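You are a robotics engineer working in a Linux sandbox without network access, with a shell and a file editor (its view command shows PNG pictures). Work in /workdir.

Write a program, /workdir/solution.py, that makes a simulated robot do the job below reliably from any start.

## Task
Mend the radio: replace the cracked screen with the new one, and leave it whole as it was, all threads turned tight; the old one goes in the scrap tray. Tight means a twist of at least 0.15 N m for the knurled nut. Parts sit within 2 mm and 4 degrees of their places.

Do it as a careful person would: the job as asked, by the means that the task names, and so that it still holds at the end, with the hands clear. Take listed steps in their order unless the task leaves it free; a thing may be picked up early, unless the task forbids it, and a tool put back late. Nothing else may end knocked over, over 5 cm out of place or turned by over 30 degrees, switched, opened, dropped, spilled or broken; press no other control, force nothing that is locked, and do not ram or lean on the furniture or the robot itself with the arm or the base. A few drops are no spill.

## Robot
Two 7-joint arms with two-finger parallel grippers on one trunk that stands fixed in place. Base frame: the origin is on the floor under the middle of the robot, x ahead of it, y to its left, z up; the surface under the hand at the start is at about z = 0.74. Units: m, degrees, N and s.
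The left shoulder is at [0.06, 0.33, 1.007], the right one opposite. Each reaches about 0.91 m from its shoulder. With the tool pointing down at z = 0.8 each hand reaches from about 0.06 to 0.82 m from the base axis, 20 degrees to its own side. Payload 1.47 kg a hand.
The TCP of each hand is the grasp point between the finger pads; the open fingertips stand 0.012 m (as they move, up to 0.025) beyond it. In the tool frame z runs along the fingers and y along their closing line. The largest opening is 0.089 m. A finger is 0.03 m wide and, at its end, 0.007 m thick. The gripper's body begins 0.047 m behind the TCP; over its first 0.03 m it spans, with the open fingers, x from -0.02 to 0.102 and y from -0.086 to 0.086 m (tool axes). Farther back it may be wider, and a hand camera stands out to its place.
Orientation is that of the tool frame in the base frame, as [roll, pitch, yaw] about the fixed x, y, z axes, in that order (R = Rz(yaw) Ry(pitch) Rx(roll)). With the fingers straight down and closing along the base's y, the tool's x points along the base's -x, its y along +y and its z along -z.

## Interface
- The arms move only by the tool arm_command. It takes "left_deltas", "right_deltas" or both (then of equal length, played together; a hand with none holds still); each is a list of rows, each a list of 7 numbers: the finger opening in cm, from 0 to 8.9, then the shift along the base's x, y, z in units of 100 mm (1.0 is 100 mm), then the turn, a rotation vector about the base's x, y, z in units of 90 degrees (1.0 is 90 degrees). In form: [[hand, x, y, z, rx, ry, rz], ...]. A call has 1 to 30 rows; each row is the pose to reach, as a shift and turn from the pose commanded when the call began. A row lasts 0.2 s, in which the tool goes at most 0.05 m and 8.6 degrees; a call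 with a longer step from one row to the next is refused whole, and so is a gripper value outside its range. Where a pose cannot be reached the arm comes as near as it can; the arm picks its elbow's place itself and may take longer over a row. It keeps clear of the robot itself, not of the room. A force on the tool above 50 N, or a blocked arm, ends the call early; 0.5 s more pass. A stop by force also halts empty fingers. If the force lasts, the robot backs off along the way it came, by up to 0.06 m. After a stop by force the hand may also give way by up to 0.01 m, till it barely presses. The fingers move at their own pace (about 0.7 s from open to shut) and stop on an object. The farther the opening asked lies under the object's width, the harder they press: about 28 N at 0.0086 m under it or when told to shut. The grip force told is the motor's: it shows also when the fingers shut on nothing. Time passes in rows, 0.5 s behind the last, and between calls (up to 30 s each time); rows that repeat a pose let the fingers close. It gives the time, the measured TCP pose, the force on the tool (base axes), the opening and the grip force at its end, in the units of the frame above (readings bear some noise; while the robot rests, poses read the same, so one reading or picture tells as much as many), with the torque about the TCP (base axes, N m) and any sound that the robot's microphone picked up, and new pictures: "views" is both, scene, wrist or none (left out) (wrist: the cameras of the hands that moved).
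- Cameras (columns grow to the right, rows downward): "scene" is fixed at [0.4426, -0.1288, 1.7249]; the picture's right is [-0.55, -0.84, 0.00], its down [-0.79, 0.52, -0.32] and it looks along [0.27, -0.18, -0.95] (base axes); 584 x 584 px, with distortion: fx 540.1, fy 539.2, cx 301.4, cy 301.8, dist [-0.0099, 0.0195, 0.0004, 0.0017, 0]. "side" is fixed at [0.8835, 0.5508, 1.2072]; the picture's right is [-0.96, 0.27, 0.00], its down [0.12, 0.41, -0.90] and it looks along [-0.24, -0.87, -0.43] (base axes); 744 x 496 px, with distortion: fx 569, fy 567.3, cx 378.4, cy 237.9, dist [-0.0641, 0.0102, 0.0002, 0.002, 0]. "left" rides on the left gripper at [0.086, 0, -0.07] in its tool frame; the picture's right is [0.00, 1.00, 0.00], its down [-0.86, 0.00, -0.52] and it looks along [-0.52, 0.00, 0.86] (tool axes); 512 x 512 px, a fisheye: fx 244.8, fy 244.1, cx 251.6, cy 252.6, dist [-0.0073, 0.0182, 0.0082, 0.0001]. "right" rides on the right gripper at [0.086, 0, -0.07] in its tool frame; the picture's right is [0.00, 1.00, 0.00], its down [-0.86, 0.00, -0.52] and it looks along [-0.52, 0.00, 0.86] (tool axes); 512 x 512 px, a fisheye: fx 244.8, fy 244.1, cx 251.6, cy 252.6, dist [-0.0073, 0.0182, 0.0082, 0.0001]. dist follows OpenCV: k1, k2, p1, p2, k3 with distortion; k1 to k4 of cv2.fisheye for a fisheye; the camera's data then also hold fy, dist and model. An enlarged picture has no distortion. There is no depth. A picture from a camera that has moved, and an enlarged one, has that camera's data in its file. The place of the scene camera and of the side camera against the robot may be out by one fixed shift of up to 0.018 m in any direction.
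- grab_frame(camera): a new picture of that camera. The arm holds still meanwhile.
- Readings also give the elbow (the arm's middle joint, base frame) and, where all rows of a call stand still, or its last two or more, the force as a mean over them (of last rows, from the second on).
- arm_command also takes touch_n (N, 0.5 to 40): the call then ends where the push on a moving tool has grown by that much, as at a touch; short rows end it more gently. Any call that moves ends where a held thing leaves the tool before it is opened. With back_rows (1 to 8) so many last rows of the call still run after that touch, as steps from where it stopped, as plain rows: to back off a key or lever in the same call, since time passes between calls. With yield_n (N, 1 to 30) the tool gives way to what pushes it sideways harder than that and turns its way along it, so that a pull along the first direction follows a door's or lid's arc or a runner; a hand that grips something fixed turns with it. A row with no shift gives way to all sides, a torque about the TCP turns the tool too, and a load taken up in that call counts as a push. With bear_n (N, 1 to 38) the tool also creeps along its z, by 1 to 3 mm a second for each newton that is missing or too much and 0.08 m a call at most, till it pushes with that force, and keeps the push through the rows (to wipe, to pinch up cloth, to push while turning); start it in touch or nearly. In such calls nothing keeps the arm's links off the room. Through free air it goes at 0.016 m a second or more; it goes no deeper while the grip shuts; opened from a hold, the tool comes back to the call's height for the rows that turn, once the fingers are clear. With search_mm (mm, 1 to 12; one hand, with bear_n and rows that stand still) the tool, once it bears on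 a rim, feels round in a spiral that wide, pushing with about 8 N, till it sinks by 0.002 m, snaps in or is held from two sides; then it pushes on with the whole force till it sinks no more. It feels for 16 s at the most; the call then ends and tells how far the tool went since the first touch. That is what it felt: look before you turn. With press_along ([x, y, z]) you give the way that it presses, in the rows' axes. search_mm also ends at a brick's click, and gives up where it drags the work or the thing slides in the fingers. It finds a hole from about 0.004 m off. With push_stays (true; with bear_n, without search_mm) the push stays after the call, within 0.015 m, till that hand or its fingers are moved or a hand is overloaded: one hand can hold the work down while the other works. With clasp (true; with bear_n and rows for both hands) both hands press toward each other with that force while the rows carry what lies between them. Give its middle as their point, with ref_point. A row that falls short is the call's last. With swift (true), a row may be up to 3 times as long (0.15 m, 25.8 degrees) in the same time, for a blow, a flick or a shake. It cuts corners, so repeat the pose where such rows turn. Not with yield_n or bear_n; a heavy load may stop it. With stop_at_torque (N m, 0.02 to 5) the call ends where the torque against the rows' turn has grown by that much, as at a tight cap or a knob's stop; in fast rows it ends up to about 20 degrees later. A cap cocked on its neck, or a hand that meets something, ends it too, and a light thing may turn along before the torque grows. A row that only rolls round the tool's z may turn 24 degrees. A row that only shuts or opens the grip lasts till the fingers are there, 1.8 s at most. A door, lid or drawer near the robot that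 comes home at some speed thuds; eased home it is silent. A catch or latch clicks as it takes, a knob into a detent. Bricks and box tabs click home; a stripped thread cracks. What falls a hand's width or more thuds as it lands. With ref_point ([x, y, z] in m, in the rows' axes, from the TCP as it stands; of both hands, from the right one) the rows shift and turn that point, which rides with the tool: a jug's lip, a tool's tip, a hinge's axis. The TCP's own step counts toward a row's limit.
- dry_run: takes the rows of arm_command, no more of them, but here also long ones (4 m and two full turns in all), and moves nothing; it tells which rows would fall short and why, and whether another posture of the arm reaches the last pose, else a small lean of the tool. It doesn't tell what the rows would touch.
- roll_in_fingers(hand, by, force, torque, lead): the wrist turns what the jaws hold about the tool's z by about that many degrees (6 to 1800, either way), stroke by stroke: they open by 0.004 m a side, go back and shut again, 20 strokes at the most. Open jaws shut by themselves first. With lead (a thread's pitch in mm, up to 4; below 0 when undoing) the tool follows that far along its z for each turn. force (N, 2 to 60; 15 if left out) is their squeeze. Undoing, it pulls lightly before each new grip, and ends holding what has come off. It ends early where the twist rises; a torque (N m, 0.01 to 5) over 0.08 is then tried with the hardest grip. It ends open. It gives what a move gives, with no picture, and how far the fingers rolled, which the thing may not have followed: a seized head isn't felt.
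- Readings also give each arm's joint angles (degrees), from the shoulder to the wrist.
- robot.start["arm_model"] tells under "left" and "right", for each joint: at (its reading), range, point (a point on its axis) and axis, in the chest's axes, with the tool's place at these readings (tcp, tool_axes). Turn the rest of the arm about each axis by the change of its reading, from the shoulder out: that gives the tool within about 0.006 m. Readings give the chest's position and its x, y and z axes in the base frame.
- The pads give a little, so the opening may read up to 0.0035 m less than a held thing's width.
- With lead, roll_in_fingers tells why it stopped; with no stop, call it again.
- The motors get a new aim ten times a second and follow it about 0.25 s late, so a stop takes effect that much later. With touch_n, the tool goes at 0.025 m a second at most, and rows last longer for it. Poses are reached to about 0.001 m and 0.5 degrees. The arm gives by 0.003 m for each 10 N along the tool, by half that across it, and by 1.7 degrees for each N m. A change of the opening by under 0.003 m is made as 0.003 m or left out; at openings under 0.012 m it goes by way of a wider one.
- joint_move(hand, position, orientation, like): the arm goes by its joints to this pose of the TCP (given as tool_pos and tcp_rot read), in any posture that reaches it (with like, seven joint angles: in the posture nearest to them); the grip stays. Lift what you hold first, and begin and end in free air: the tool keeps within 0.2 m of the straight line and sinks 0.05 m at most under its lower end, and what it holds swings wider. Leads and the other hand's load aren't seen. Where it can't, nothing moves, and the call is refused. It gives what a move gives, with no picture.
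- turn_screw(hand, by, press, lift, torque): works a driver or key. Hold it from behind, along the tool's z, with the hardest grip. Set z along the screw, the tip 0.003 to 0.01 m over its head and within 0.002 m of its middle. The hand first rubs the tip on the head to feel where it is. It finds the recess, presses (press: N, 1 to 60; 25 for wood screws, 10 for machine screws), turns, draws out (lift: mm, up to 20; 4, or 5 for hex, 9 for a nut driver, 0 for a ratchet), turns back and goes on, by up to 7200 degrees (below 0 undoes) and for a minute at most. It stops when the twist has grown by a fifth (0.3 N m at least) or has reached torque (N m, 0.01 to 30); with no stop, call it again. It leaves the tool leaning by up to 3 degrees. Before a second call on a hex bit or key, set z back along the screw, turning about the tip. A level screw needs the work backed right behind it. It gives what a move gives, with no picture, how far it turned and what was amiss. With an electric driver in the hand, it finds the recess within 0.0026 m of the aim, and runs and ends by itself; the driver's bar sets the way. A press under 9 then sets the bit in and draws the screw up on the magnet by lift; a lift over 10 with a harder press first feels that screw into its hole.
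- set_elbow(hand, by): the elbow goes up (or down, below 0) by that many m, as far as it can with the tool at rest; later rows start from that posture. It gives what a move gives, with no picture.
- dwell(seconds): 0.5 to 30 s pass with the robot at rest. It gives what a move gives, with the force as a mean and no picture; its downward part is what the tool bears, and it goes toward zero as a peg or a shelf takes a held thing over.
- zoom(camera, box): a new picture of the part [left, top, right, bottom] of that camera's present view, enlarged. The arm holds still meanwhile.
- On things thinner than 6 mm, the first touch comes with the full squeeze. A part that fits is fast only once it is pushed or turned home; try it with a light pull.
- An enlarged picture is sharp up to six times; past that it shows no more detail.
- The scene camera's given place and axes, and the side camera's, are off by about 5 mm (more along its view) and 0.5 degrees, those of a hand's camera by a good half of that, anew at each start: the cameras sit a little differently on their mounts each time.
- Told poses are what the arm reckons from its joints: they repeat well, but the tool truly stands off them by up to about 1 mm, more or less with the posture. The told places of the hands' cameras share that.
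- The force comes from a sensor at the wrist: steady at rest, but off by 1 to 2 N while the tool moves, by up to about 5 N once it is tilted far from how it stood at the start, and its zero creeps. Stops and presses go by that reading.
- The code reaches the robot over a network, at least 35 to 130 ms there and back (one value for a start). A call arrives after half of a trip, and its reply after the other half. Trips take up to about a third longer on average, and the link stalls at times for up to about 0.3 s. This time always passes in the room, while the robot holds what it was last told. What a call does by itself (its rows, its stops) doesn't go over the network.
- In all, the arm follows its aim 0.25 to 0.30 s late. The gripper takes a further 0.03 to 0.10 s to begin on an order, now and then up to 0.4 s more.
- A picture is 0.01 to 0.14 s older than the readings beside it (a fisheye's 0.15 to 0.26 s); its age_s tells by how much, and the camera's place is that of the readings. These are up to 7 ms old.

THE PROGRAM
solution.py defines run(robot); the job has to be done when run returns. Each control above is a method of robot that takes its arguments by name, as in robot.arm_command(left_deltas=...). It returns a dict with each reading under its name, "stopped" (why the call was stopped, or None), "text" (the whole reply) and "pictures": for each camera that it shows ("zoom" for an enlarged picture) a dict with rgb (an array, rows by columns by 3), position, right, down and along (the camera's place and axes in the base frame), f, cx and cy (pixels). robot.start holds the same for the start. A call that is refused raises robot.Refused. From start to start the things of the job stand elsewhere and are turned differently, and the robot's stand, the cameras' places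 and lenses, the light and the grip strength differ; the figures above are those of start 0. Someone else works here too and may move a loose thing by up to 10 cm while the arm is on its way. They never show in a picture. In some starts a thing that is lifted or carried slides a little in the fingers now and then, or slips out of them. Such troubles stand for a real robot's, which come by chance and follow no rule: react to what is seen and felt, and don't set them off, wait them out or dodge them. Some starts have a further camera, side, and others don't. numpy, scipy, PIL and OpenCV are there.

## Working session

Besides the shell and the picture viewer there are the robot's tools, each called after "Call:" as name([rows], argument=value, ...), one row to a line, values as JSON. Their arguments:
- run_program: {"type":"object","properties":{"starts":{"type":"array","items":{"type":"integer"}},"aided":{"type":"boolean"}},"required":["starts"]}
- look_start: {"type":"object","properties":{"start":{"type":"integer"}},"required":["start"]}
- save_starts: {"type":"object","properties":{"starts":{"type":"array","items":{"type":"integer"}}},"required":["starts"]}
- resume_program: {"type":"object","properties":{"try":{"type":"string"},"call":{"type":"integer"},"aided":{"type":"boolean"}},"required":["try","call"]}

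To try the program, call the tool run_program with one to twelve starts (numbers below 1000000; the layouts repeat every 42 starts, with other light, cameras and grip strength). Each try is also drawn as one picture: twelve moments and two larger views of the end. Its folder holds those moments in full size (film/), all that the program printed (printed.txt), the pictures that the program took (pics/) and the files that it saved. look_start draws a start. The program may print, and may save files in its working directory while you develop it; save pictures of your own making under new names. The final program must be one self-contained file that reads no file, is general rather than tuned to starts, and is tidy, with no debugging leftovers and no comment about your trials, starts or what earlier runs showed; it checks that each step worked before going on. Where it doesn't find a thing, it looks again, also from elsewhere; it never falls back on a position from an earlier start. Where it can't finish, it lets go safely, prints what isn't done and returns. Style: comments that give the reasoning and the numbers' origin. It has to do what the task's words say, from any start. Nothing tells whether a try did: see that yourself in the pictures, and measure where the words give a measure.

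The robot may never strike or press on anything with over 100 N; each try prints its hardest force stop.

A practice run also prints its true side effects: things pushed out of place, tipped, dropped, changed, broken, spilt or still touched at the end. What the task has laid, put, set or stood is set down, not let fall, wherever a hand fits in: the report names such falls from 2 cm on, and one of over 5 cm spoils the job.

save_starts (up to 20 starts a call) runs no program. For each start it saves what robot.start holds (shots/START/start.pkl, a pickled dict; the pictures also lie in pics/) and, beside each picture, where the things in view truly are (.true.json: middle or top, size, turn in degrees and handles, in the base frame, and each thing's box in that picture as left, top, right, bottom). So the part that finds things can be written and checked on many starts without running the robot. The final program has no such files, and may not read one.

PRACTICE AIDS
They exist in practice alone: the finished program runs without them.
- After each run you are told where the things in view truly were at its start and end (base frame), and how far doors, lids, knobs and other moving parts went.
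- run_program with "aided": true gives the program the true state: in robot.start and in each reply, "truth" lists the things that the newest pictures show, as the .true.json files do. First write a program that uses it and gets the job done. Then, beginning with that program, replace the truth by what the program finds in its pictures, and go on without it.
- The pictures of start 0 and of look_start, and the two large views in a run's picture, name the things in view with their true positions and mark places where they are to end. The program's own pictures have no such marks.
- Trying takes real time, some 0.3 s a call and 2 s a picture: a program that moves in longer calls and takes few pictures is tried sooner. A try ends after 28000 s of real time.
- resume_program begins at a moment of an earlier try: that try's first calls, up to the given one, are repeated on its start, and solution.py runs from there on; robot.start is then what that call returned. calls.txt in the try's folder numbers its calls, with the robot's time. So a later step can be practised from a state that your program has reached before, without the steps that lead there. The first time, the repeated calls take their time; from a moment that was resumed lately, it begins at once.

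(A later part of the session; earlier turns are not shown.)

```bash
cd /workdir && awk '/step unscrew/{f=1} f' runs/047_start180/log.txt | grep -v "try_level\|cand " | cut -c1-330 | head -60
```

```text
  [ 271.3 #32] step unscrew the left nut
    [ 273.8 #33] r move 8 [   4.15  -33.4  -146.86   75.04   -0.02   -0.02  -11.3 ]  -> [ 362.9 -105.5  922.2] [180.0, -0.1, 36.7] F [0.4, -0.1, -0.2] Mz 0.0 w 0.0416 g 0.0 j 16 -15 19 -5 | 
    [ 275.9 #35] r move 6 [  4.15 -76.92  28.73 -44.06  -0.02   0.02  11.64]  -> [286.8 -76.9 877.6] [179.9, 0.0, 48.1] F [0.2, 0.1, 0.1] Mz 0.0 w 0.0416 g 0.1 j 24 -19 23 -8 | 
  [ 275.9 #36] askew NUT sight<look (312.4 -33.5 770.1 | 2.6 2.5 173.1) d (2.4 -13.1 -3.9 | 2.6 2.5 0.1) q 0.40 pic 36
  [ 275.9 #36] askew NUT sight<look (311.9 -28.8 785.0 | -3.2 -15.5 172.9) d (2.3 -1.4 3.3 | -3.2 -15.5 -0.1) q 0.60 pic 36
  [ 275.9 #36] askew NUT_flip sight<look (307.9 -34.3 764.6 | 0.0 0.0 173.0) d (0.3 0.2 -1.3 | 0.0 0.0 -0.0) q 0.44 pic 36
  [ 275.9 #36] askew NUT_edge sight<look (313.2 -36.9 771.5 | -0.6 -3.3 -85.6) d (-1.2 1.8 14.5 | -0.6 -3.3 0.4) q 0.93 pic 36
    [ 279.9 #37] r move 4 [ 4.15  0.47  9.49 -4.14  0.02  0.02  1.  ]  -> [286.8 -66.5 873.7] [179.9, 0.0, 49.1] F [0.5, 0.0, 0.5] Mz 0.0 w 0.0416 g 0.1 j 24 -17 24 -7 | 
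  [ 279.9 #38] askew NUT_edge sight<look (313.4 -37.5 772.6 | -0.6 -3.3 -85.3) d (0.7 0.1 1.1 | 0.0 0.0 0.4) q 0.68 pic 38
  [ 279.9 #38] askew NUT sight<look (310.2 -36.1 763.6 | 0.0 0.0 -85.6) d (0.3 -0.5 -1.8 | 0.0 0.0 0.0) q 0.45 pic 38
  [ 279.9 #38] askew NUT_flip sight<look (307.7 -36.8 764.2 | 0.0 0.0 -85.6) d (0.3 -0.6 -1.7 | 0.0 0.0 0.0) q 0.41 pic 38
  [ 279.9 #38] askew NUT_edge sight<look (313.1 -39.9 769.9 | 0.0 0.0 -84.2) d (-0.3 0.5 1.7 | 0.0 0.0 0.3) q 0.68 pic 38
    [ 284.5 #39] r move 6 [ 4.15 26.2  20.2  96.27  0.02  0.02 -0.95]  -> [313.6 -47.4 969.9] [-179.8, 0.1, 48.2] F [0.1, -0.1, -0.1] Mz -0.01 w 0.0416 g 0.1 j 23 -18 22 -7 | 
    [ 288.0 #41] r move 4 [ 4.15 -3.12  9.18  0.03 -0.02 -0.06  1.23]  -> [310.  -37.7 969.7] [-179.8, 0.1, 49.4] F [0.4, -0.1, -0.1] Mz -0.01 w 0.0416 g 0.0 j 23 -17 23 -6 | 
  [ 288.0 #42] askew NUT_edge sight<suggested (313.7 -34.8 779.6 | -2.8 -0.4 -87.1) d (-3.0 3.5 13.6 | -2.8 -0.4 2.9) q 0.73 pic 42
  [ 288.0 #42] askew NUT sight<suggested (316.0 -29.2 788.2 | 0.0 0.0 -90.0) d (-0.0 0.0 0.2 | 0.0 0.0 0.0) q 0.49 pic 42
  [ 288.0 #42] askew NUT_flip sight<suggested (306.2 -39.6 756.2 | 0.0 0.0 -90.0) d (-0.0 0.0 0.1 | 0.0 0.0 0.0) q 0.42 pic 42
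  [ 288.0 #42] askew NUT_edge sight<suggested (308.2 -46.8 748.5 | 0.6 -9.8 -84.1) d (2.1 -2.5 -7.6 | 0.6 -9.8 -0.4) q 0.82 pic 42
    [ 292.8 #43] r move 7 [   4.15  -28.27  -39.15 -119.19   -0.02   -0.06   -0.66]  -> [281.6 -77.3 851. ] [179.9, 0.1, 48.9] F [0.4, 0.1, -0.1] Mz 0.0 w 0.0416 g 0.1 j 24 -16 24 -7 | 
  [ 292.8 #44] askew NUT_edge sight<look (313.5 -35.4 782.3 | -6.3 -3.1 -86.1) d (-4.9 6.7 35.2 | -7.3 6.7 -2.1) q 0.73 pic 44
  [ 292.8 #44] askew NUT sight<look (314.3 -30.7 782.6 | 0.0 0.0 -84.1) d (0.0 -0.1 -0.3 | 0.0 0.0 0.0) q 0.48 pic 44
  [ 292.8 #44] askew NUT_flip sight<look (313.6 -30.5 788.7 | -10.4 -1.1 -84.0) d (0.8 -2.7 -4.1 | -10.4 -1.1 0.1) q 0.44 pic 44
  [ 292.8 #44] askew NUT_edge sight<look (313.8 -38.1 772.9 | -0.6 -5.1 -84.8) d (-0.9 1.0 10.4 | -0.6 -5.1 0.1) q 0.93 pic 44
    [ 296.9 #45] r move 4 [ 4.15  5.78  8.76 24.35  0.04  0.    0.19]  -> [287.8 -67.5 875.4] [179.9, 0.1, 48.9] F [0.1, -0.2, 0.1] Mz 0.0 w 0.0416 g 0.1 j 24 -17 24 -7 | 
  [ 296.9 #46] askew NUT_edge sight<look (313.4 -38.9 773.1 | -0.7 -7.5 -85.0) d (0.8 -0.5 0.1 | -0.1 -2.4 -0.3) q 0.82 pic 46
  [ 296.9 #46] askew NUT sight<look (315.1 -30.0 786.0 | 0.0 0.0 -84.8) d (0.1 -0.2 -0.6 | 0.0 0.0 0.0) q 0.45 pic 46
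  [ 296.9 #46] askew NUT_flip sight<look (313.2 -29.1 790.7 | -13.0 6.6 -81.5) d (0.2 -3.2 -4.1 | -13.0 6.6 3.2) q 0.49 pic 46
  [ 296.9 #46] askew NUT_edge sight<look (317.3 -39.2 773.9 | 18.4 -9.3 -86.4) d (-0.3 4.3 4.3 | 18.4 -9.3 -1.5) q 0.84 pic 46
  [ 296.9 #46] spot left nut (300.0 125.0 740.0 | 0.0 0.0 0.0)
    [ 305.6 #47] r move 22 [  3.1   45.77  35.38 -31.23  30.38  27.7  127.65]  -> [333.4 -32.7 844.4] [-169.0, -31.1, 178.0] F [0.5, -0.2, 0.4] Mz -0.03 w 0.0308 g 0.0 j 34 21 6 -144 | 
    [ 306.7 #48] r move 2 [ 3.1  0.   0.   0.   0.  -0.   0. ]  -> [333.4 -32.8 844.5] [-169.0, -31.1, 177.9] F [0.5, -0.1, 0.5] Mz -0.02 w 0.0308 g 0.1 j 34 20 6 -144 | 
  [ 306.7 #49] fit NUT_edge confirm<pick (320.7 -37.8 774.1 | 18.8 -8.5 -88.6) d (-1.1 3.4 -0.7 | -0.0 0.0 -2.3) q 0.82 pic 49
    [ 308.3 #50] r move 4 [ 3.1   3.46  0.36 -0.15  0.78 -0.31 -2.15]  -> [337.1 -32.1 843.7] [-170.3, -30.8, 176.5] F [0.2, -0.4, 0.2] Mz -0.04 w 0.0308 g 0.2 j 34 20 6 -144 | 
    [ 310.8 #51] r move 8 [  3.1   -0.07  -0.07 -36.27  -0.07   0.01  -0.02] {'touch_n': 5} -> [337.5 -31.3 812.3] [-170.3, -30.8, 176.6] F [0.2, -0.2, 0.5] Mz -0.03 w 0.0308 g 0.5 j 33 23 6 -144 | stopped in row 8 (right hand): TOUCH
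    [ 312.0 #52] r move 1 [ 3.1  -0.01 -0.01 -4.66 -0.07  0.01 -0.02] {'touch_n': 5} -> [337.  -31.3 810.8] [-170.4, -30.8, 176.7] F [0.3, 2.6, -0.9] Mz 0.0 w 0.0312 g 1.5 j 33 23 6 -144 | stopped in row 1 (right hand): TOUCH
    [ 313.2 #53] r move 1 [ 3.1  -0.01 -0.01 -3.16 -0.07  0.01 -0.02] {'touch_n': 5} -> [337.  -31.3 809.1] [-170.4, -30.8, 176.7] F [0.4, 3.4, -1.4] Mz 0.0 w 0.0312 g 1.3 j 33 24 6 -144 | stopped in row 1 (right hand): TOUCH
    [ 314.0 #54] r move 1 [ 3.1  -0.   -0.   -1.46 -0.07  0.01 -0.02] {'touch_n': 5} -> [337.  -31.3 808.8] [-170.5, -30.8, 176.7] F [-0.5, 2.6, 2.0] Mz 0.01 w 0.0312 g 0.8 j 33 24 7 -144 | 
    [ 315.1 #55] r set_fingers 1 [0. 0. 0. 0. 0. 0. 0.]  -> [335.7 -29.1 809.6] [-170.5, -31.1, 176.7] F [-1.6, 6.7, 2.0] Mz -0.02 w 0.0144 g 28.0 j 33 24 7 -144 | 
    [ 316.9 #56] r move 6 [ 0.    0.    0.   44.08  0.    0.    0.  ]  -> [337.6 -32.3 852.8] [-169.9, -31.0, 176.2] F [0.5, -0.4, 0.2] Mz -0.04 w 0.0144 g 27.6 j 32 20 7 -143 | 
  [ 316.9 #56] spot left nut (300.0 125.0 740.0 | 0.0 0.0 0.0)
    [ 323.5 #57] r move 22 [   0.    -46.55  126.64   -4.55   21.82   -5.37 -158.3 ]  -> [290.6  94.1 848.1] [-177.6, -45.7, 21.2] F [0.1, 0.4, -0.2] Mz -0.04 w 0.0144 g 28.0 j 39 35 52 -36 | 
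    [ 324.9 #58] r move 10 [  0.   -14.81  40.29  -1.45  -2.26  -4.72 -50.77]  -> [284.7 109.7 847.1] [-178.8, -47.3, 2.6] F [0.4, 0.6, 0.0] Mz -0.08 w 0.0144 g 28.0 j 51 47 47 -36 | 
    [ 325.8 #59] r move 8 [  0.    -9.2   24.89  -1.37  -1.89  -2.6  -31.23]  -> [284.8 109.7 847.4] [-178.8, -47.3, 2.6] F [0.3, 0.5, 0.0] Mz -0.07 w 0.0144 g 27.8 j 51 47 47 -36 | 
    [ 330.8 #60] r move 22 [   0.    215.2  -409.7   122.6    -2.2    47.27   -2.95]  -> [ 500.3 -299.7  969.5] [-179.8, -0.4, 0.2] F [0.2, -0.1, -0.3] Mz -0.01 w 0.0144 g 27.6 j -41 45 79 -139 | 
    [ 331.7 #61] r move 1 [0. 0. 0. 0. 0. 0. 0.]  -> [ 500.3 -299.6  969.5] [-179.8, -0.4, 0.2] F [0.5, 0.2, -0.2] Mz 0.0 w 0.0144 g 27.9 j -41 45 79 -139 | 
    [ 336.2 #63] r move 22 [   0.   -224.8   434.19 -123.77  -12.58  -48.68  -26.04]  -> [312.9  60.7 866.4] [179.5, -41.8, -22.9] F [0.0, 0.6, 0.4] Mz -0.06 w 0.0144 g 28.1 j 48 49 44 -35 | 
    [ 337.3 #64] r move 2 [0. 0. 0. 0. 0. 0. 0.]  -> [313.2  60.5 866.5] [179.5, -41.8, -22.8] F [0.3, 0.3, 0.1] Mz -0.05 w 0.0144 g 27.8 j 48 48 44 -35 | 
    [ 338.1 #65] r move 7 [  0.   -37.7   74.09 -20.77  -3.7   -7.55  -4.54]  -> [313.2  60.5 866.5] [179.5, -41.8, -22.8] F [0.4, 0.5, 0.0] Mz -0.07 w 0.0144 g 28.6 j 48 48 44 -35 | 
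unscrew the left nut: the right arm did not get where it was sent
  [ 338.1 #65] spot left nut (335.0 220.0 740.0 | 0.0 0.0 0.0)
    [ 339.0 #66] r move 10 [  0.    -3.38 167.12 -20.77  -3.39  -7.69  -0.01]  -> [313.2  60.5 866.5] [179.5, -41.8, -22.9] F [0.2, 0.5, 0.0] Mz -0.07 w 0.0144 g 27.6 j 48 48 44 -35 | 
    [ 339.8 #67] r move 10 [  0.    -3.38 167.12 -20.77  -3.4   -7.69   0.09]  -> [313.2  60.5 866.5] [179.5, -41.8, -22.8] F [0.2, 0.4, 0.0] Mz -0.06 w 0.0144 g 28.1 j 48 48 44 -35 | 
    [ 344.5 #68] r move 20 [   0.    186.8  -360.5   103.5     8.79   41.15   21.96]  -> [ 499.9 -300.1  970.7] [-180.0, 0.0, -0.1] F [0.1, -0.2, -0.1] Mz -0.01 w 0.0144 g 28.1 j -32 33 57 -152 | 
    [ 348.9 #70] r move 22 [   0.   -181.82  504.77 -119.54   -9.76  -47.31  -20.58]  -> [352.6 107.9 873.3] [179.6, -38.7, -17.8] F [0.2, 0.3, 0.4] Mz -0.03 w 0.0144 g 27.9 j 52 52 38 -52 | 
    [ 351.6 #71] r move 4 [ 0.   -8.26 22.94 -5.43 -0.85 -2.01 -0.99]  -> [344.  131.  868.2] [179.3, -40.5, -18.4] F [0.2, 0.2, 0.1] Mz -0.03 w 0.0144 g 27.7 j 93 58 -35 -83 | 
    [ 352.5 #72] r move 8 [  0.   -34.18  96.62 -22.47  -3.42  -9.08  -4.25]  -> [344.  131.  868.2] [179.3, -40.5, -18.5] F [0.1, 0.2, 0.1] Mz -0.04 w 0.0144 g 27.9 j 93 58 -35 -83 | 
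unscrew the left nut: the right arm did not get where it was sent
  [ 352.5 #72] spot left nut (340.0 220.0 740.0 | 0.0 0.0 0.0)
    [ 353.4 #73] r move 8 [  0.   -29.67  94.77 -22.47  -3.1   -9.2    0.01]  -> [344.  131.  868.2] [179.3, -40.5, -18.5] F [0.3, 0.0, 0.1] Mz -0.02 w 0.0144 g 27.6 j 93 58 -35 -83 | 
    [ 354.2 #74] r move 8 [  0.   -29.67  94.77 -22.47  -3.1   -9.2    0.01]  -> [344.  131.  868.2] [179.3, -40.5, -18.5] F [0.2, 0.3, 0.1] Mz -0.05 w 0.0144 g 28.1 j 93 58 -35 -83 | 
```

```bash
cd /workdir && ls && cat build.sh && wc -l src/*.py && cat src/b_arm.py
```

```text
build.sh
dev
lg.py
mont.py
old
pics
runs
shots
solution.py
src
start0
tab.py
v
#!/bin/bash
# usage: build.sh [dev] [extra file]
cd /workdir
cat src/a_vision.py src/b_arm.py src/c_job.py > src/all.py
if [ "$1" = dev ]; then cat src/all.py dev/hook.py $2 > solution.py; else cp src/all.py solution.py; fi
python -c "import solution" && wc -l solution.py
   443 src/a_vision.py
  1433 src/all.py
   280 src/b_arm.py
   710 src/c_job.py
  2866 total


# ---------------------------------------------------------------- one arm

class Trouble(Exception):
    """A step went wrong; a fresh look and another try may mend it."""


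# From the robot's description: the camera in the tool's axes, and how far the fingertips stand beyond the TCP at
# the openings used here.
CAMERA = pose(0.086, 0, -0.07, 90, 0, -31.2)
TIP = 0.024
CLEAR = TABLE + BODY.size[2] + 0.01  # fingertips and parts travel 1 cm over the sticks, the highest things about
ROOM = 17 * MM  # the fingers open by that much more than a thing's width: enough for a rough pose, and yet slim
HIGH = 0.97  # the TCP's height for wide pictures and for swinging the elbow round


def hand(x, y, z, yaw, tilt=0.0):
    """The tool pointing down, camera toward `yaw`, with the fingertips swung that way by `tilt`."""
    return pose(x, y, z, yaw, -tilt, 180)


def hand_boxes(tool, opening):
    """Boxes (pose, low corner, high corner) round the gripper's body, and round each finger's pad and linkage."""
    gap = opening / 2 - MM
    boxes = [(tool, np.array([-0.04, -0.086, -0.15]), np.array([0.04, 0.086, -0.047]))]
    for T in (tool, tool @ pose(yaw=180)):
        boxes += [(T, np.array([-0.017, gap, -0.03]), np.array([0.017, gap + 0.015, 0.026])),
                  (T, np.array([-0.02, gap, -0.07]), np.array([0.02, gap + 0.041, -0.008]))]
    return boxes


class Arm:
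    """An arm with its camera. `aim` is the commanded pose; a held `part` lies at `held` in the tool's axes."""

    def __init__(self, robot, readings, side):
        self.robot, self.readings, self.side = robot, readings, side
        self.sense = 1 if side == 'left' else -1  # the arms are mirror images
        self.shoulder = pose(0.06, 0.33 * self.sense, 1.007)
        self.aim, self.opening = self.tool, min(self.read('grip_width'), 0.089)
        self.part = self.held = self.width = self.idle_force = self.idle_twist = None
        self.mount = np.eye(4)
        self.first_view = View(robot.start['pictures'][side], self.camera, None, hand_boxes(self.tool, self.opening))

    def read(self, name):
        return self.readings[f'{self.side}_{name}']

    @property
    def tool(self):
        return pose(*self.read('tool_pos'), *self.read('tcp_rot')[::-1])

    @property
    def camera(self):
        return self.tool @ CAMERA @ self.mount

    @property
    def wrist(self):
        """The last joint, which goes to 175 degrees either way. At 0 the camera points away from the shoulder."""
        return self.read('joint angles')[6]

    # ------------------------------------------------------------ where it can go

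    def outward(self, T):
        """The direction from the shoulder to T."""
        x, y = (T - self.shoulder)[:2, 3]
        return np.degrees(np.arctan2(y, x))

    def reaches(self, T):
        """Whether the tool gets to T with the elbow and the last joint short of their ends, and not across the chest.

        By the arm's model the wrist's middle lies 0.247 m behind the TCP and 0.076 m off the tool's axis, and at
        most 0.65 m from the shoulder."""
        arm = self.shoulder[:3, 3] - apply(T, [0, 0, -0.247])
        axial = arm @ T[:3, 2]
        stretch = np.hypot(axial, np.sqrt(max(arm @ arm - axial ** 2, 0)) - 0.076)
        return stretch < 0.635 and abs(wrap(yaw_of(T) - self.outward(T))) < 150 and self.sense * T[1, 3] > -0.25

    def above(self, T, held=None):
        """T, raised if need be till the fingertips (4 mm lower when tilted) and the held part pass over the radio."""
        held = self.held if held is None else held
        lowest = T[2, 3] - TIP - 4 * MM
        if held is not None:
            lowest = min(lowest, (T @ held)[2, 3])
        return moved(T, UP * max(CLEAR - lowest, 0))

    def serves(self, grasp, T):
        """Whether it can pick up or set down a part at T with this grasp."""
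        return self.reaches(T @ grasp) and self.reaches(self.above(T @ grasp, inv(grasp)))

    def vantage(self, T):
        """A pose that looks toward T from high up.

        It stays short of the instruction sheet, which leans behind the things, and of the wall beside the table."""
        away, outward = norm((T - self.shoulder)[:2, 3]), self.outward(T)
        out = min(away, 0.55)
        x, y, _ = apply(self.shoulder @ pose(yaw=outward), [out, 0, 0])
        return hand(x, np.clip(y, -0.55, 0.55), HIGH, outward, np.degrees(np.arctan2(away - out, HIGH - TABLE)))

    def viewpoint(self, shape, T):
        """A near pose that shows the shape whole and clear of the fingers, tilted only as the reach asks, or None."""
        back, height = (0.015, 0.14) if shape.large else (0.04, 0.09)
        for tilt in range(0, 61, 5):
            P = hand(*T[:2, 3], T[2, 3] + shape.top, self.outward(T), tilt) @ pose(-back, 0, -height)
            P = P @ pose(z=(P - self.above(P))[2, 3] / np.cos(np.radians(tilt)))
            if self.reaches(P):
                return P
        return None

    # ------------------------------------------------------------ moving

    def note(self, reply):
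        """Takes in a reply. The pads give by 3.5 mm at most, so fingers that are shut further hold nothing."""
        self.readings.update(reply)
        stopped = reply['stopped'] or ''
        if self.part and ('left the tool' in stopped or self.read('grip_width') < self.width - 4 * MM):
            part, self.part = self.part, None
            part.pose, part.lost, self.held, self.aim = self.tool @ self.held, True, None, self.tool
            raise Trouble(f'the {part.name} slipped out of the fingers')
        return stopped

    def send(self, steps, **options):
        """Plays (shift, turn) steps from the commanded pose and keeps track of it. Returns why it stopped early."""
        rows = [np.r_[100 * self.opening, 10 * shift, turn / 90].tolist() for shift, turn in steps]
        stopped = self.note(self.robot.arm_command(**{f'{self.side}_deltas': rows}, **options))
        shift, turn = steps[-1]
        if "row's line" in stopped and shift.any():  # after a touch the aim stays on the line, as far as the tool got
            self.aim = moved(self.aim, shift * ((self.tool - self.aim)[:3, 3] @ shift) / (shift @ shift))
        elif stopped or 'bear_n' in options:
            self.aim = self.tool
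        else:
            self.aim = moved(self.aim, shift, turn)
        return stopped

    def move(self, T, step=0.04, rest=0, spin=0.0, **options):
        """Goes straight to T, turning by `spin` about the vertical on the way, and rests there for some rows.

        A row may turn by 8.6 degrees, and 22 rows of 8 keep a call's rotation vectors under half a turn."""
        start = self.aim
        shift, turn = (T - start)[:3, 3], rotvec(start, moved(T, STILL, -spin * UP))
        count = int(max(norm(shift) / step, (abs(spin) + norm(turn)) / 8)) + 1
        shares = np.r_[np.arange(1, count + 1) / count, np.ones(rest)]
        path = [moved(moved(start, shift * s, turn * s), STILL, spin * s * UP) for s in shares]
        for first in range(0, len(path), 22):
            steps = [((P - self.aim)[:3, 3], rotvec(self.aim, P)) for P in path[first:first + 22]]
            stopped = self.send(steps, **options)
            if stopped:
                return stopped
        return ''

    def rise(self, height, **options):
        return self.move(moved(self.aim, UP * height), **options)

    def travel(self, T):
        """Goes to T, spinning whichever way round the last joint allows. Returns whether it got there."""
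        spin = wrap(yaw_of(T) - yaw_of(self.aim))
        wrist = self.wrist + self.sense * (spin - self.outward(T) + self.outward(self.aim))
        if abs(wrist) > 180:
            spin -= self.sense * np.sign(wrist) * 360
        if self.move(T, step=0.025 if self.part else 0.04, rest=3, spin=spin):
            raise Trouble(f'the {self.side} arm met something on its way')
        # Poses are reached to about 1 mm and 0.5 degrees. Such a miss is mostly scatter, so only a third of it is
        # taken into the aim; a larger one means that the arm fell short.
        there = distance(T, self.tool) < 2 * MM and angle(T, self.tool) < 1.5
        self.aim = moved(T, 0.3 * (self.tool - T)[:3, 3], 0.3 * rotvec(T, self.tool)) if there else self.tool
        return there

    def twisted(self):
        """Near the shoulder the upper arm stands upright, and the arm may leave there with its elbow swung aside."""
        _, leaning, rolled, *_ = self.read('joint angles')
        return abs(leaning) > 30 and abs(rolled) > 80

    def untwist(self):
        """Brings the elbow back on top by a move of the joints, high over the table since the tool may sag in it."""
        position = [0.5, 0.3 * self.sense, HIGH]
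        self.travel(hand(*position, 0))
        with suppress(self.robot.Refused):  # then the arm goes on as it is
            self.note(self.robot.joint_move(hand=self.side, position=position, orientation=[180, 0, 0],
                                            like=[0, 0, 0, 115, 0, 65, 0]))
        self.aim = self.tool

    def go(self, T):
        """Gets clear of the things on the table, travels to T and settles there."""
        clear = self.above(self.aim)
        if clear[2, 3] > self.aim[2, 3] + 3 * MM:
            self.move(clear, step=0.015)
        at_leisure = not self.part and distance(self.aim, T) > 0.05 and T[2, 3] <= HIGH
        if (self.travel(T) or self.travel(T)) and not (at_leisure and self.twisted()):
            return
        self.untwist()
        if not (self.travel(T) or self.travel(T)):
            raise Trouble(f'the {self.side} arm did not get where it was sent')

    def lower(self, T, force, step):
        """Goes down to T. Returns False if it meets something: twice at one height, as the moving sensor is noisy."""
        height = np.inf
        while self.move(T, step=step, touch_n=force):
            if self.tool[2, 3] > height - 1.5 * MM:
                return False
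            height = self.tool[2, 3]
        return True

    def feel_down(self, T, start, force):
        """Lowers a held part briskly till `start` over T, then gently till it touches or is 8 mm under T."""
        if self.lower(moved(T, start * UP), 4, 5 * MM):
            self.lower(moved(T, -8 * MM * UP), force, 2 * MM)

    def rub(self):
        """Eases a push by 2 mm, and rubs twice round a circle of 1.5 mm while turning to and fro by 0.6 degrees."""
        steps = [(np.array([1.5 * np.cos(t), 1.5 * np.sin(t), 2]) * MM, 0.6 * np.sin(t / 2) * UP)
                 for t in np.linspace(0, 4 * np.pi, 24)]
        self.send(steps + [(STILL, STILL)] * 3)

    def roll(self, degrees, per_row=23.9, **options):
        """Turns about the tool's axis, anticlockwise as seen from above; such a row may turn by 24 degrees."""
        count, axis = int(abs(degrees) / per_row) + 1, -self.aim[:3, 2]
        return self.send([(STILL, axis * degrees * (i + 1) / count) for i in range(count)], **options)

    def wind(self, wrist):
        """Rolls till the last joint is at about this angle; the other joints take on some 8 % of a roll."""
        self.roll(self.sense * (wrist - self.wrist) / 0.92)

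    # ------------------------------------------------------------ the fingers

    def set_fingers(self, opening):
        self.opening = opening
        self.send([(STILL, STILL)])

    def open_for(self, width):
        """Has the fingers open, with the next move, for something that wide."""
        self.width, self.opening = width, width + ROOM

    def open(self):
        self.set_fingers(self.width + ROOM)

    def shut_on(self, part):
        """Shuts the fingers, noting the sensor's zero first, since it creeps."""
        self.idle_force, self.idle_twist = self.read('ft_force')[2], self.read('moment')[2]
        self.set_fingers(0.0)
        if not -3.5 * MM < self.read('grip_width') - self.width < 2 * MM:  # any wider, and they hold more than it
            self.open()
            raise Trouble(f'the fingers did not shut on the {part.name}')

    def hold(self, part):
        """Lifts the part that the fingers are shut on, slowly, so that it comes off its studs or out of its well."""
        self.part, self.held, part.fitted = part, inv(self.tool) @ part.pose, False
        self.move(self.above(self.aim), step=8 * MM)

    def let_go(self):
        part, self.part = self.part, None
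        part.pose, self.held = self.tool @ self.held, None
        self.open()

    def tug(self):
        """Pulls on a nut, by 3 mm and by 3 more. Returns whether it is fast: a free one weighs under 0.5 N."""
        start = self.aim
        for _ in range(2):
            self.rise(3 * MM, rest=2)
            if self.read('ft_force')[2] < self.idle_force - 1.7:
                self.move(start)
                return True
        return False

    # ------------------------------------------------------------ the camera

    def view(self, shape=None, T=None, margin=15 * MM, past_part=True):
        """A picture from the hand's camera, enlarged round the shape at T if one is given."""
        blockers, first = hand_boxes(self.tool, self.read('grip_width')), self.first_view
        if self.part and past_part:
            size = self.part.shape.size * [0.5, 0.5, 1] + 2 * MM
            blockers.append((self.tool @ self.held, size * [-1, -1, 0], size))
        if shape is None:
            picture = self.robot.grab_frame(camera=self.side)['pictures'][self.side]
        else:
            # The box keeps off the fisheye's rim, and is at least a sixth of its 512 pixels: more is no sharper.
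            rim = np.concatenate([loop.levels + loop.normals * margin for loop in shape.loops], None).reshape(-1, 3)
            pixels = np.clip(View(first.picture, self.camera, first.mat).project(apply(T, rim)), 50, 462)
            middle, half = (pixels.max(0) + pixels.min(0)) / 2, max(np.ptp(pixels, axis=0).max() / 2, 43)
            box = np.clip(np.r_[middle - half, middle + half], 0, 512).astype(int).tolist()
            picture = self.robot.zoom(camera=self.side, box=box)['pictures']['zoom']
        return View(picture, self.camera, first.mat, blockers)
```

```bash
cd /workdir && sed -n 1,420p src/c_job.py
```

```text
# ---------------------------------------------------------------- the things and how they are held

PITCH = 1 * MM
THREAD = 2100  # a nut runs for nearly six turns between its seat and the plain tip of its stud
STROKE = 300  # of the last joint's 350 degrees
TIGHT = 0.2  # N m: the 0.15 asked for, and a third more for the sensor's error
AREA = (0.6, -0.06), (0.4, 0.56)  # middle and half sizes of the table's part in use; a wall stands 0.7 m to the right


class Thing:
    """`pose` is where it was last seen or put, and `spot` a place on the mat that is kept free for it.

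    `mirages` are tumbled shapes and poses in which it seemed to lie, but did not show from a second place."""

    def __init__(self, name, shape):
        self.name, self.upright, self.shape = name, shape, shape
        self.pose = self.spot = None
        self.fitted = self.lost = False
        self.mirages = []

    @property
    def tumbled(self):
        return self.shape is not self.upright

    def shapes(self):
        return [self.upright, *TUMBLED.get(self.upright, [])] if self.lost else [self.shape]

    def heights(self):
        return [TABLE]


class Part(Thing):
    """A part of the radio. All in mm: its `seat` there, how far over that it first meets its guides (`entry`), and
    how far over its underside the fingertips stay (`tips`)."""

    def __init__(self, name, shape, seat, entry, tips, fitted=True):
        super().__init__(name, shape)
        self.home, self.entry, self.tips, self.fitted = pose(*np.array(seat) * MM), entry * MM, tips * MM, fitted
        self.turned = 0  # how far a nut is undone

    @property
    def seat(self):
        return self.home @ pose(z=PITCH * np.clip(self.turned, 0, THREAD) / 360)

    @property
    def yaws(self):
        """The camera's directions in the grasps that leave room for the fingers in the radio."""
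        return (0, 180) if self.shape.period else range(0, 360, 30)

    def heights(self):
        """Where its underside may be. After a fall, that is also on the loose plate, the radio or its sticks."""
        if self.lost:
            return sorted(TABLE + np.r_[np.array([0, 16, 26, 42, 56]) * MM, self.seat[2, 3]])
        return [TABLE + self.fitted * self.seat[2, 3]]

    def grasp(self, yaw, tilt, aside=0.0):
        """The tool's pose in the part's axes; tilted fingers are raised, since one of their corners dips."""
        tips = max(self.tips, self.shape.size[2] - 30 * MM)
        return pose(yaw=yaw) @ hand(aside, 0, tips + 0.01 * np.sin(np.radians(tilt)), 0, tilt) @ pose(z=-TIP)

    def width(self, grasp):
        return norm(grasp[:2, 1] * self.shape.size[:2])


class Plate(Part):
    """It is taken by its lug, which stands 4 mm off its middle."""
    yaws = 90, -90

    def grasp(self, yaw, tilt, aside=0.0):
        return pose(y=4 * MM) @ super().grasp(yaw, tilt, aside)

    def width(self, grasp):
        return norm(grasp[:2, 1] * (14, 22)) * MM


class Job:
    def __init__(self, robot):
        self.robot, readings = robot, dict(robot.start)
        self.arms = self.right, self.left = Arm(robot, readings, 'right'), Arm(robot, readings, 'left')
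        self.parked = set()
        self.body, self.tray = Thing('radio', BODY), Thing('scrap tray', TRAY)
        self.nuts = [Part(f'{side} nut', NUT, (x, -50, 42), 5, 4) for side, x in (('left', -64), ('right', 64))]
        self.plate = Plate('face plate', PLATE, (0, 0, 26), 13, 20)
        self.frame = Part('screen frame', FRAME, (0, -46, 26), 14, 3)
        self.old = Part('cracked screen', SCREEN, (0, -46, 21), 5, 8)
        self.new = Part('new screen', SCREEN, (0, -46, 21), 5, 8, fitted=False)
        self.parts = [self.plate, self.frame, self.old, self.new, *self.nuts]
        self.things = [self.body, self.tray, *self.parts]
        self.ground = grid(*AREA, TABLE, 5 * MM)
        self.mat = np.zeros(self.ground.shape[:2], bool)
        for view in (View(robot.start['pictures']['scene']), self.right.first_view, self.left.first_view):
            self.note_mat(view)

    # ------------------------------------------------------------ room to work

    def park(self, arm):
        """Takes the hand up and aside, out of the other's way and of the scene camera's view of the things."""
        if arm not in self.parked:
            place = 0.33, 0.45 * arm.sense, 1.05
            arm.go(hand(*place, arm.outward(pose(*place)) + np.clip(arm.sense * arm.wrist, -140, 140)))
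            self.parked.add(arm)

    def use(self, arm):
        self.park(self.left if arm is self.right else self.right)
        self.parked.discard(arm)
        return arm

    def note_mat(self, view):
        self.mat |= view.colours(self.ground) == 'mat'
        return view

    def away_from(self, T):
        return norm((self.ground - T[:3, 3])[..., :2], axis=-1)

    def free_spot(self, part, near, usable):
        """The place nearest to `near` with bare mat round it, of those that are usable.

        There must be room for the part and for the open fingers (5.5 cm). It should be 3 cm more, or 14 cm where the
        hand lies down to turn a part over: each cm less counts as 10 cm of way."""
        mat = cv2.medianBlur(self.mat.astype(np.uint8), 3)
        room = cv2.distanceTransform(np.pad(mat, 1), cv2.DIST_L2, 5)[1:-1, 1:-1] * 5 * MM
        for thing in self.things:
            for T in (None if thing.fitted else thing.pose, thing.spot):
                if thing is not part and T is not None:
                    room = np.minimum(room, self.away_from(T) - thing.shape.radius)
        least = max(part.shape.radius, 0.055)
        want = 0.14 if part.tumbled else least + 0.03
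        cost, enough = self.away_from(near) + 10 * np.maximum(want - room, 0), room > least
        for place in self.ground[enough][cost[enough].argsort()]:
            if usable(pose(*place)):
                return pose(*place)
        raise Trouble(f'there is no free place for the {part.name}')

    # ------------------------------------------------------------ finding things

    def twin_at(self, view, thing, shape, T):
        """Whether the line of sight to the shape's top at T passes through the top of the other nut or screen."""
        top = apply(T, shape.top * UP)
        ray = top - view.camera[:3, 3]
        return any(norm(np.cross(apply(other.pose, other.shape.top * UP) - top, ray)) < other.upright.top * norm(ray)
                   for other in self.parts
                   if other is not thing and other.upright is thing.upright and other.pose is not None)

    def can_lie(self, thing, T):
        """Whether T is on the table, or on or against another thing. That rules out the drawings on the sheet.

        A true fit from afar may be off by up to 15 mm in height and 15 degrees in tilt."""
        height = T[2, 3] - TABLE
        propped = not thing.lost or any(norm((other.pose - T)[:2, 3]) < other.shape.radius + thing.upright.radius
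                                        for other in self.things if other is not thing and other.pose is not None)
        return height > -0.015 and (propped or height < 0.015 and lean(T, np.eye(4)) < 15)

    def sight(self, arm, thing, guess, half):
        """Fits the thing within `half` of the guess, in an enlarged picture from where the hand is.

        Returns the share of its edges that were found and its pose, and notes which way up it lies."""
        view, fits = arm.view(thing.shape, guess, half), dict.fromkeys(thing.shapes(), (0.0, guess))

        def consider(shape, support, T):
            mistaken = (self.twin_at(view, thing, shape, T)
                        or any(shape is other and distance(T, P) < 0.01 for other, P in thing.mirages)
                        or thing is self.new and shape is SCREEN and cracked(view, T))
            if self.can_lie(thing, T) and not mistaken:
                fits[shape] = best_of([fits[shape], (support * shape.trust, T)])

        def try_level(heights):
            for z, shape in product(heights, thing.shapes()):
                consider(shape, *recognise(view, shape, level(guess, z), half))

        try_level(thing.heights()[:1])
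        if thing.lost and best_of(fits.values())[0] <= SURE:  # it is not on the mat, and may lean on something
            try_level(thing.heights()[1:])
            if best_of(fits.values())[0] < 0.95:  # the tilt of a small thing is unsure by up to 10 degrees from here
                for shape, T in [(thing.shape, guess), *((shape, T) for shape, (_, T) in fits.items())]:
                    consider(shape, *fit_askew(view, shape, T, 10))
        thing.shape = max(fits, key=lambda shape: fits[shape][0])
        return fits[thing.shape]

    def suggested(self, view, thing, centre, half):
        """Places in a wide picture that have the thing's colour and outline, and that pass a look from afar.

        The hand doesn't go near them before that, as some are drawings on the instruction sheet, which it could hit."""
        self.note_mat(view)
        roughs = [(score, rough) for z, shape in product(thing.heights()[::2], thing.shapes())
                  for score, rough in candidates(view, shape, z, centre, half, 4)
                  if score > 0.25 and self.can_lie(thing, rough) and not self.twin_at(view, thing, shape, rough)]
        tried = []
        for _, rough in sorted(roughs, key=lambda found: -found[0]):
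            if all(distance(rough, T) > 0.04 for T in tried):
                tried.append(rough)
                self.use(self.right).go(self.right.vantage(rough))
                support, T = self.sight(self.right, thing, rough, 0.04)
                if support > LIKELY:
                    yield T

    def guesses(self, thing):
        """Where the thing may be: where it was, within a good 10 cm of that, and then anywhere on the table."""
        arm = self.right
        if thing.pose is not None:
            last = level(thing.pose, np.median(thing.heights()))
            yield last
            self.use(arm).go(arm.vantage(last))
            yield from self.suggested(arm.view(), thing, last[:2, 3], (0.14, 0.14))
        for each in self.arms:
            self.park(each)
        yield from self.suggested(View(self.robot.grab_frame(camera='scene')['pictures']['scene']), thing, *AREA)
        for middle in product((0.7, 0.45), (-0.45, -0.1, 0.25)):
            self.use(arm).go(arm.vantage(pose(*middle, TABLE)))
            yield from self.suggested(arm.view(), thing, middle, (0.2, 0.22))

    def look(self, thing, T):
        """Looks closely at where the thing is thought to be. Returns its pose, or None if it isn't there.

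        A thing that shows over 1 cm off may be cut by the picture's edge, and is looked at again."""
        for _ in range(3):
            arm = next((arm for arm in self.arms if arm.viewpoint(thing.shape, T) is not None), None)
            if arm is None:
                break
            self.use(arm).go(arm.viewpoint(thing.shape, T))
            guess, (support, T) = T, self.sight(arm, thing, T, 0.03)
            if support < LIKELY / 2:
                break
            if distance(T, guess) < 0.01:
                return T if support > LIKELY + 0.1 * (thing in self.nuts) else None  # a nut has few edges
        return None

    def find(self, thing):
        for guess in self.guesses(thing):
            T = self.look(thing, guess)
            if T is not None:
                thing.pose = T
                return T
        if thing is self.plate and not any(nut.fitted for nut in self.nuts):  # nothing holds it in its seat
            thing.fitted = False
        thing.lost = thing in self.parts and not thing.fitted  # it may have been knocked over
        thing.mirages.clear()  # one of them may be the thing after all
        raise Trouble(f'the {thing.name} is nowhere to be seen')

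    def radio_face(self):
        """What shows of the radio, and where that sits on its body."""
        return (self.plate, self.plate.seat) if self.plate.fitted else (self.body, np.eye(4))

    def place_radio(self, T):
        self.body.pose = T
        for part in self.parts:
            if part.fitted:
                part.pose = T @ part.seat

    def find_radio(self):
        face, seat = self.radio_face()
        self.place_radio(self.find(face) @ inv(seat))

    def locate(self, part):
        if part.fitted:
            self.find_radio()
        else:
            self.find(part)

    def confirm(self, arm, thing):
        """The thing's pose measured once more, from where the hand hovers: someone may have moved it meanwhile.

        The hand and its load shade and hide much of it from there, so less than half of its edges will do."""
        view = arm.view(thing.shape, thing.pose)
        measure = partial(fit_askew, doubt=5) if thing.lost and not thing.tumbled else refit
        support, T = measure(view, thing.shape, thing.pose)
        if support < 0.45:
            if thing.tumbled:
                thing.mirages.append((thing.shape, thing.pose))
            raise Trouble(f'the {thing.name} is not where it should be')
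        return T

    def confirm_radio(self, arm):
        face, seat = self.radio_face()
        self.place_radio(self.confirm(arm, face) @ inv(seat))

    def calibrate(self):
        """Finds the radio, and from four pictures of it the true seat of the right hand's camera."""
        self.find_radio()
        arm, sightings, plate = self.use(self.right), [], level(self.plate.pose, *self.plate.heights())
        outward = arm.outward(plate)
        for turn, back in ((-110, 0), (0, 0.06), (0, 0), (110, 0)):
            places = [moved(hand(*plate[:3, 3], outward + turn), apply(pose(yaw=outward), [-more, 0, 0.15]))
                      for more in back + np.arange(0, 0.2, 0.01)]
            arm.go(next(filter(arm.reaches, places), places[-1]))
            view = arm.view(PLATE, plate)
            _, rough = fit(view, PLATE, plate, UNTILTED, (8, 6, 4))
            support, seen = fit(view, PLATE, rough, (5, 5, 5, 1, 1, 1), NEAR)
            if support < LIKELY:
                raise Trouble('the radio is not where it should be')
            sightings.append((view.camera, seen))
            self.note_mat(arm.view())
        mount, misfit = camera_seat(sightings, plate[2, 3])
        if misfit > 5:
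            raise Trouble('the pictures of the radio disagree')
        arm.mount = mount

    def survey(self):
        """Finds the other things, and keeps the nearest large place for the face plate before the nuts take it."""
        self.find(self.tray)
        self.find(self.new)
        turn = pose(yaw=yaw_of(self.body.pose))
        self.plate.spot = self.free_spot(self.plate, self.body.pose,
                                         lambda T: bool(self.grasps(self.right, self.plate, [T @ turn], 0)))

    # ------------------------------------------------------------ taking and setting down

    @staticmethod
    def grasps(arm, part, places, most_tilt, turns=(0,), asides=(0,)):
        """The grasps with which the arm reaches the part at all these places, the least tilted and turned first."""
        ahead = arm.outward(places[0]) - yaw_of(places[0])
        options = (part.grasp(yaw + turn, tilt, aside * MM)
                   for tilt, aside, turn in product(range(0, most_tilt + 1, 5), asides, turns)
                   for yaw in sorted(part.yaws, key=lambda yaw: abs(wrap(yaw + turn - ahead))))
        return [grasp for grasp in options if all(arm.serves(grasp, T) for T in places)]

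    def clashes(self, part, grasp):
        """How many points of other things the hand would come down on by over 3 mm, or shut on, at a loose part."""
        if part.fitted:
            return 0
        tops = np.concatenate([apply(thing.pose, thing.shape.tops) for thing in self.things
                               if thing is not part and thing.pose is not None])
        tops = tops[norm(tops - part.pose[:3, 3], axis=1) < 0.15]
        walls = np.concatenate([tops - depth * MM * UP for depth in range(3, 60, 8)])  # a tilted hand sweeps them
        walls = walls[walls[:, 2] > TABLE + 8 * MM]
        return sum((abs(apply(inv(T), walls) - (low + high) / 2) < (high - low) / 2).all(1).sum()
                   for room in (0, ROOM) for T, low, high in hand_boxes(part.pose @ grasp, part.width(grasp) + room))

    def pick(self, arm, part, grasp):
        self.use(arm).open_for(part.width(grasp))
        arm.go(arm.above(part.pose @ grasp))

        # Distance is what a camera tells worst, so the part is taken where the line of sight meets its known height.
        seen = self.confirm(arm, part)
        ray, height = (seen - arm.camera)[:3, 3], max(part.pose[2, 3], TABLE) if part.lost else part.heights()[0]
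        part.pose = moved(seen, ray * (height - seen[2, 3]) / ray[2])
        if arm is self.left and not part.lost:  # that camera is not calibrated, so the difference is its own error
            arm.mount = inv(arm.tool @ CAMERA) @ moved(arm.camera, (part.pose - seen)[:3, 3])
        arm.go(arm.above(part.pose @ grasp))
        if not arm.lower(part.pose @ grasp, 5, 5 * MM):
            short = (arm.tool - part.pose @ grasp)[2, 3]
            if not part.lost or short > 12 * MM:
                raise Trouble(f'something is in the way of the fingers at the {part.name}')
            part.pose = moved(part.pose, UP * (short + 2 * MM))  # they met what it fell on: it lies that much higher
            arm.move(part.pose @ grasp)
        arm.shut_on(part)
        arm.hold(part)
        self.measure_hold(arm)

    def pick_anyhow(self, part):
        """Picks the part up with whichever hand and grasp clears the other things best. Returns that arm.

        Beside another thing, it may take the part by its other sides, or 8 mm off the middle of the 30 mm wide pads."""
        ways = () if part.fitted else ((0, 90), (0, -8, 8))
        options = [(arm, grasp) for most_tilt, arm in product((20, 55), self.arms)
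                   for grasp in self.grasps(arm, part, [part.pose], most_tilt, *ways)]
        if not options:
            raise Trouble(f'the {part.name} is out of reach')
        arm, grasp = min(options, key=lambda option: self.clashes(part, option[1]))
        self.pick(arm, part, grasp)
        return arm

    @staticmethod
    def measure_hold(arm):
        """Measures how the part lies in the fingers, since it may have slid. Returns whether that worked."""
        if arm.part.tumbled:  # those outlines are too rough to tell a tilt by
            return False
        shape, expected = arm.part.shape, arm.tool @ arm.held
        doubt = np.degrees(0.8 * MM / shape.radius)  # a fit is good for that much at the corners
        support, T = fit_askew(arm.view(shape, expected, past_part=False), shape, expected, doubt)
        if support > LIKELY:
            arm.held = inv(arm.tool) @ T
        return support > LIKELY

    def set_down(self, arm, T):
        part = arm.part
        arm.go(arm.above(T @ inv(arm.held)))
        sure = self.measure_hold(arm)
        tool = T @ inv(arm.held)
        arm.go(arm.above(tool))
        arm.feel_down(tool, 12 * MM, 2.5)
        part.spot = None
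        if sure and arm.tool[2, 3] > tool[2, 3] + 10 * MM:  # more than it slides, and less than any thing's height
            self.mat[self.away_from(T) < part.shape.radius] = False
            raise Trouble(f'the {part.name} met something on its way down')
        arm.let_go()
        part.pose, part.lost = T, not sure
        arm.move(arm.above(arm.aim), step=0.02)

    def set_aside(self, arm):
        part, grasp = arm.part, inv(arm.held)
        turn = pose(yaw=yaw_of(arm.tool @ arm.held))
        near = arm.tool if part.spot is None else part.spot
        self.set_down(arm, self.free_spot(part, near, lambda T: arm.serves(grasp, T @ turn)) @ turn)

    def relay(self, part, taker, near, wanted=lambda T: True):
        """Lays the part at a wanted place where `taker` gets it with an upright hand, as near to `near` as may be."""
        arm = self.pick_anyhow(part)
        grasp = inv(arm.held)

        def lying(T):
            T = T @ pose(yaw=taker.outward(T) - part.yaws[0])
            return min((T, T @ pose(yaw=180)), key=lambda P: abs(wrap(yaw_of(P @ grasp) - arm.outward(P))))

        def usable(T):
            beyond = moved(lying(T), apply(pose(yaw=taker.outward(T)), [5 * MM, 0, 0]))  # it may come to lie there
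            return wanted(T) and arm.serves(grasp, lying(T)) and bool(self.grasps(taker, part, [lying(T), beyond], 0))

        self.set_down(arm, lying(self.free_spot(part, near, usable)))
        self.find(part)

    def turn_over(self, part):
        """Gives a tumbled part a quarter turn, or first lays it where the hand can do that.

        The fingers take it pointing 50 degrees ahead and set it down pointing 35 degrees back: that keeps the wrist
        over the radio's height and the camera 1 cm off the table. The part rocks the last 5 degrees by itself."""
        arm, (length, _, height) = self.right, part.shape.size

        def in_range(T):  # both tilts are reached from here
```

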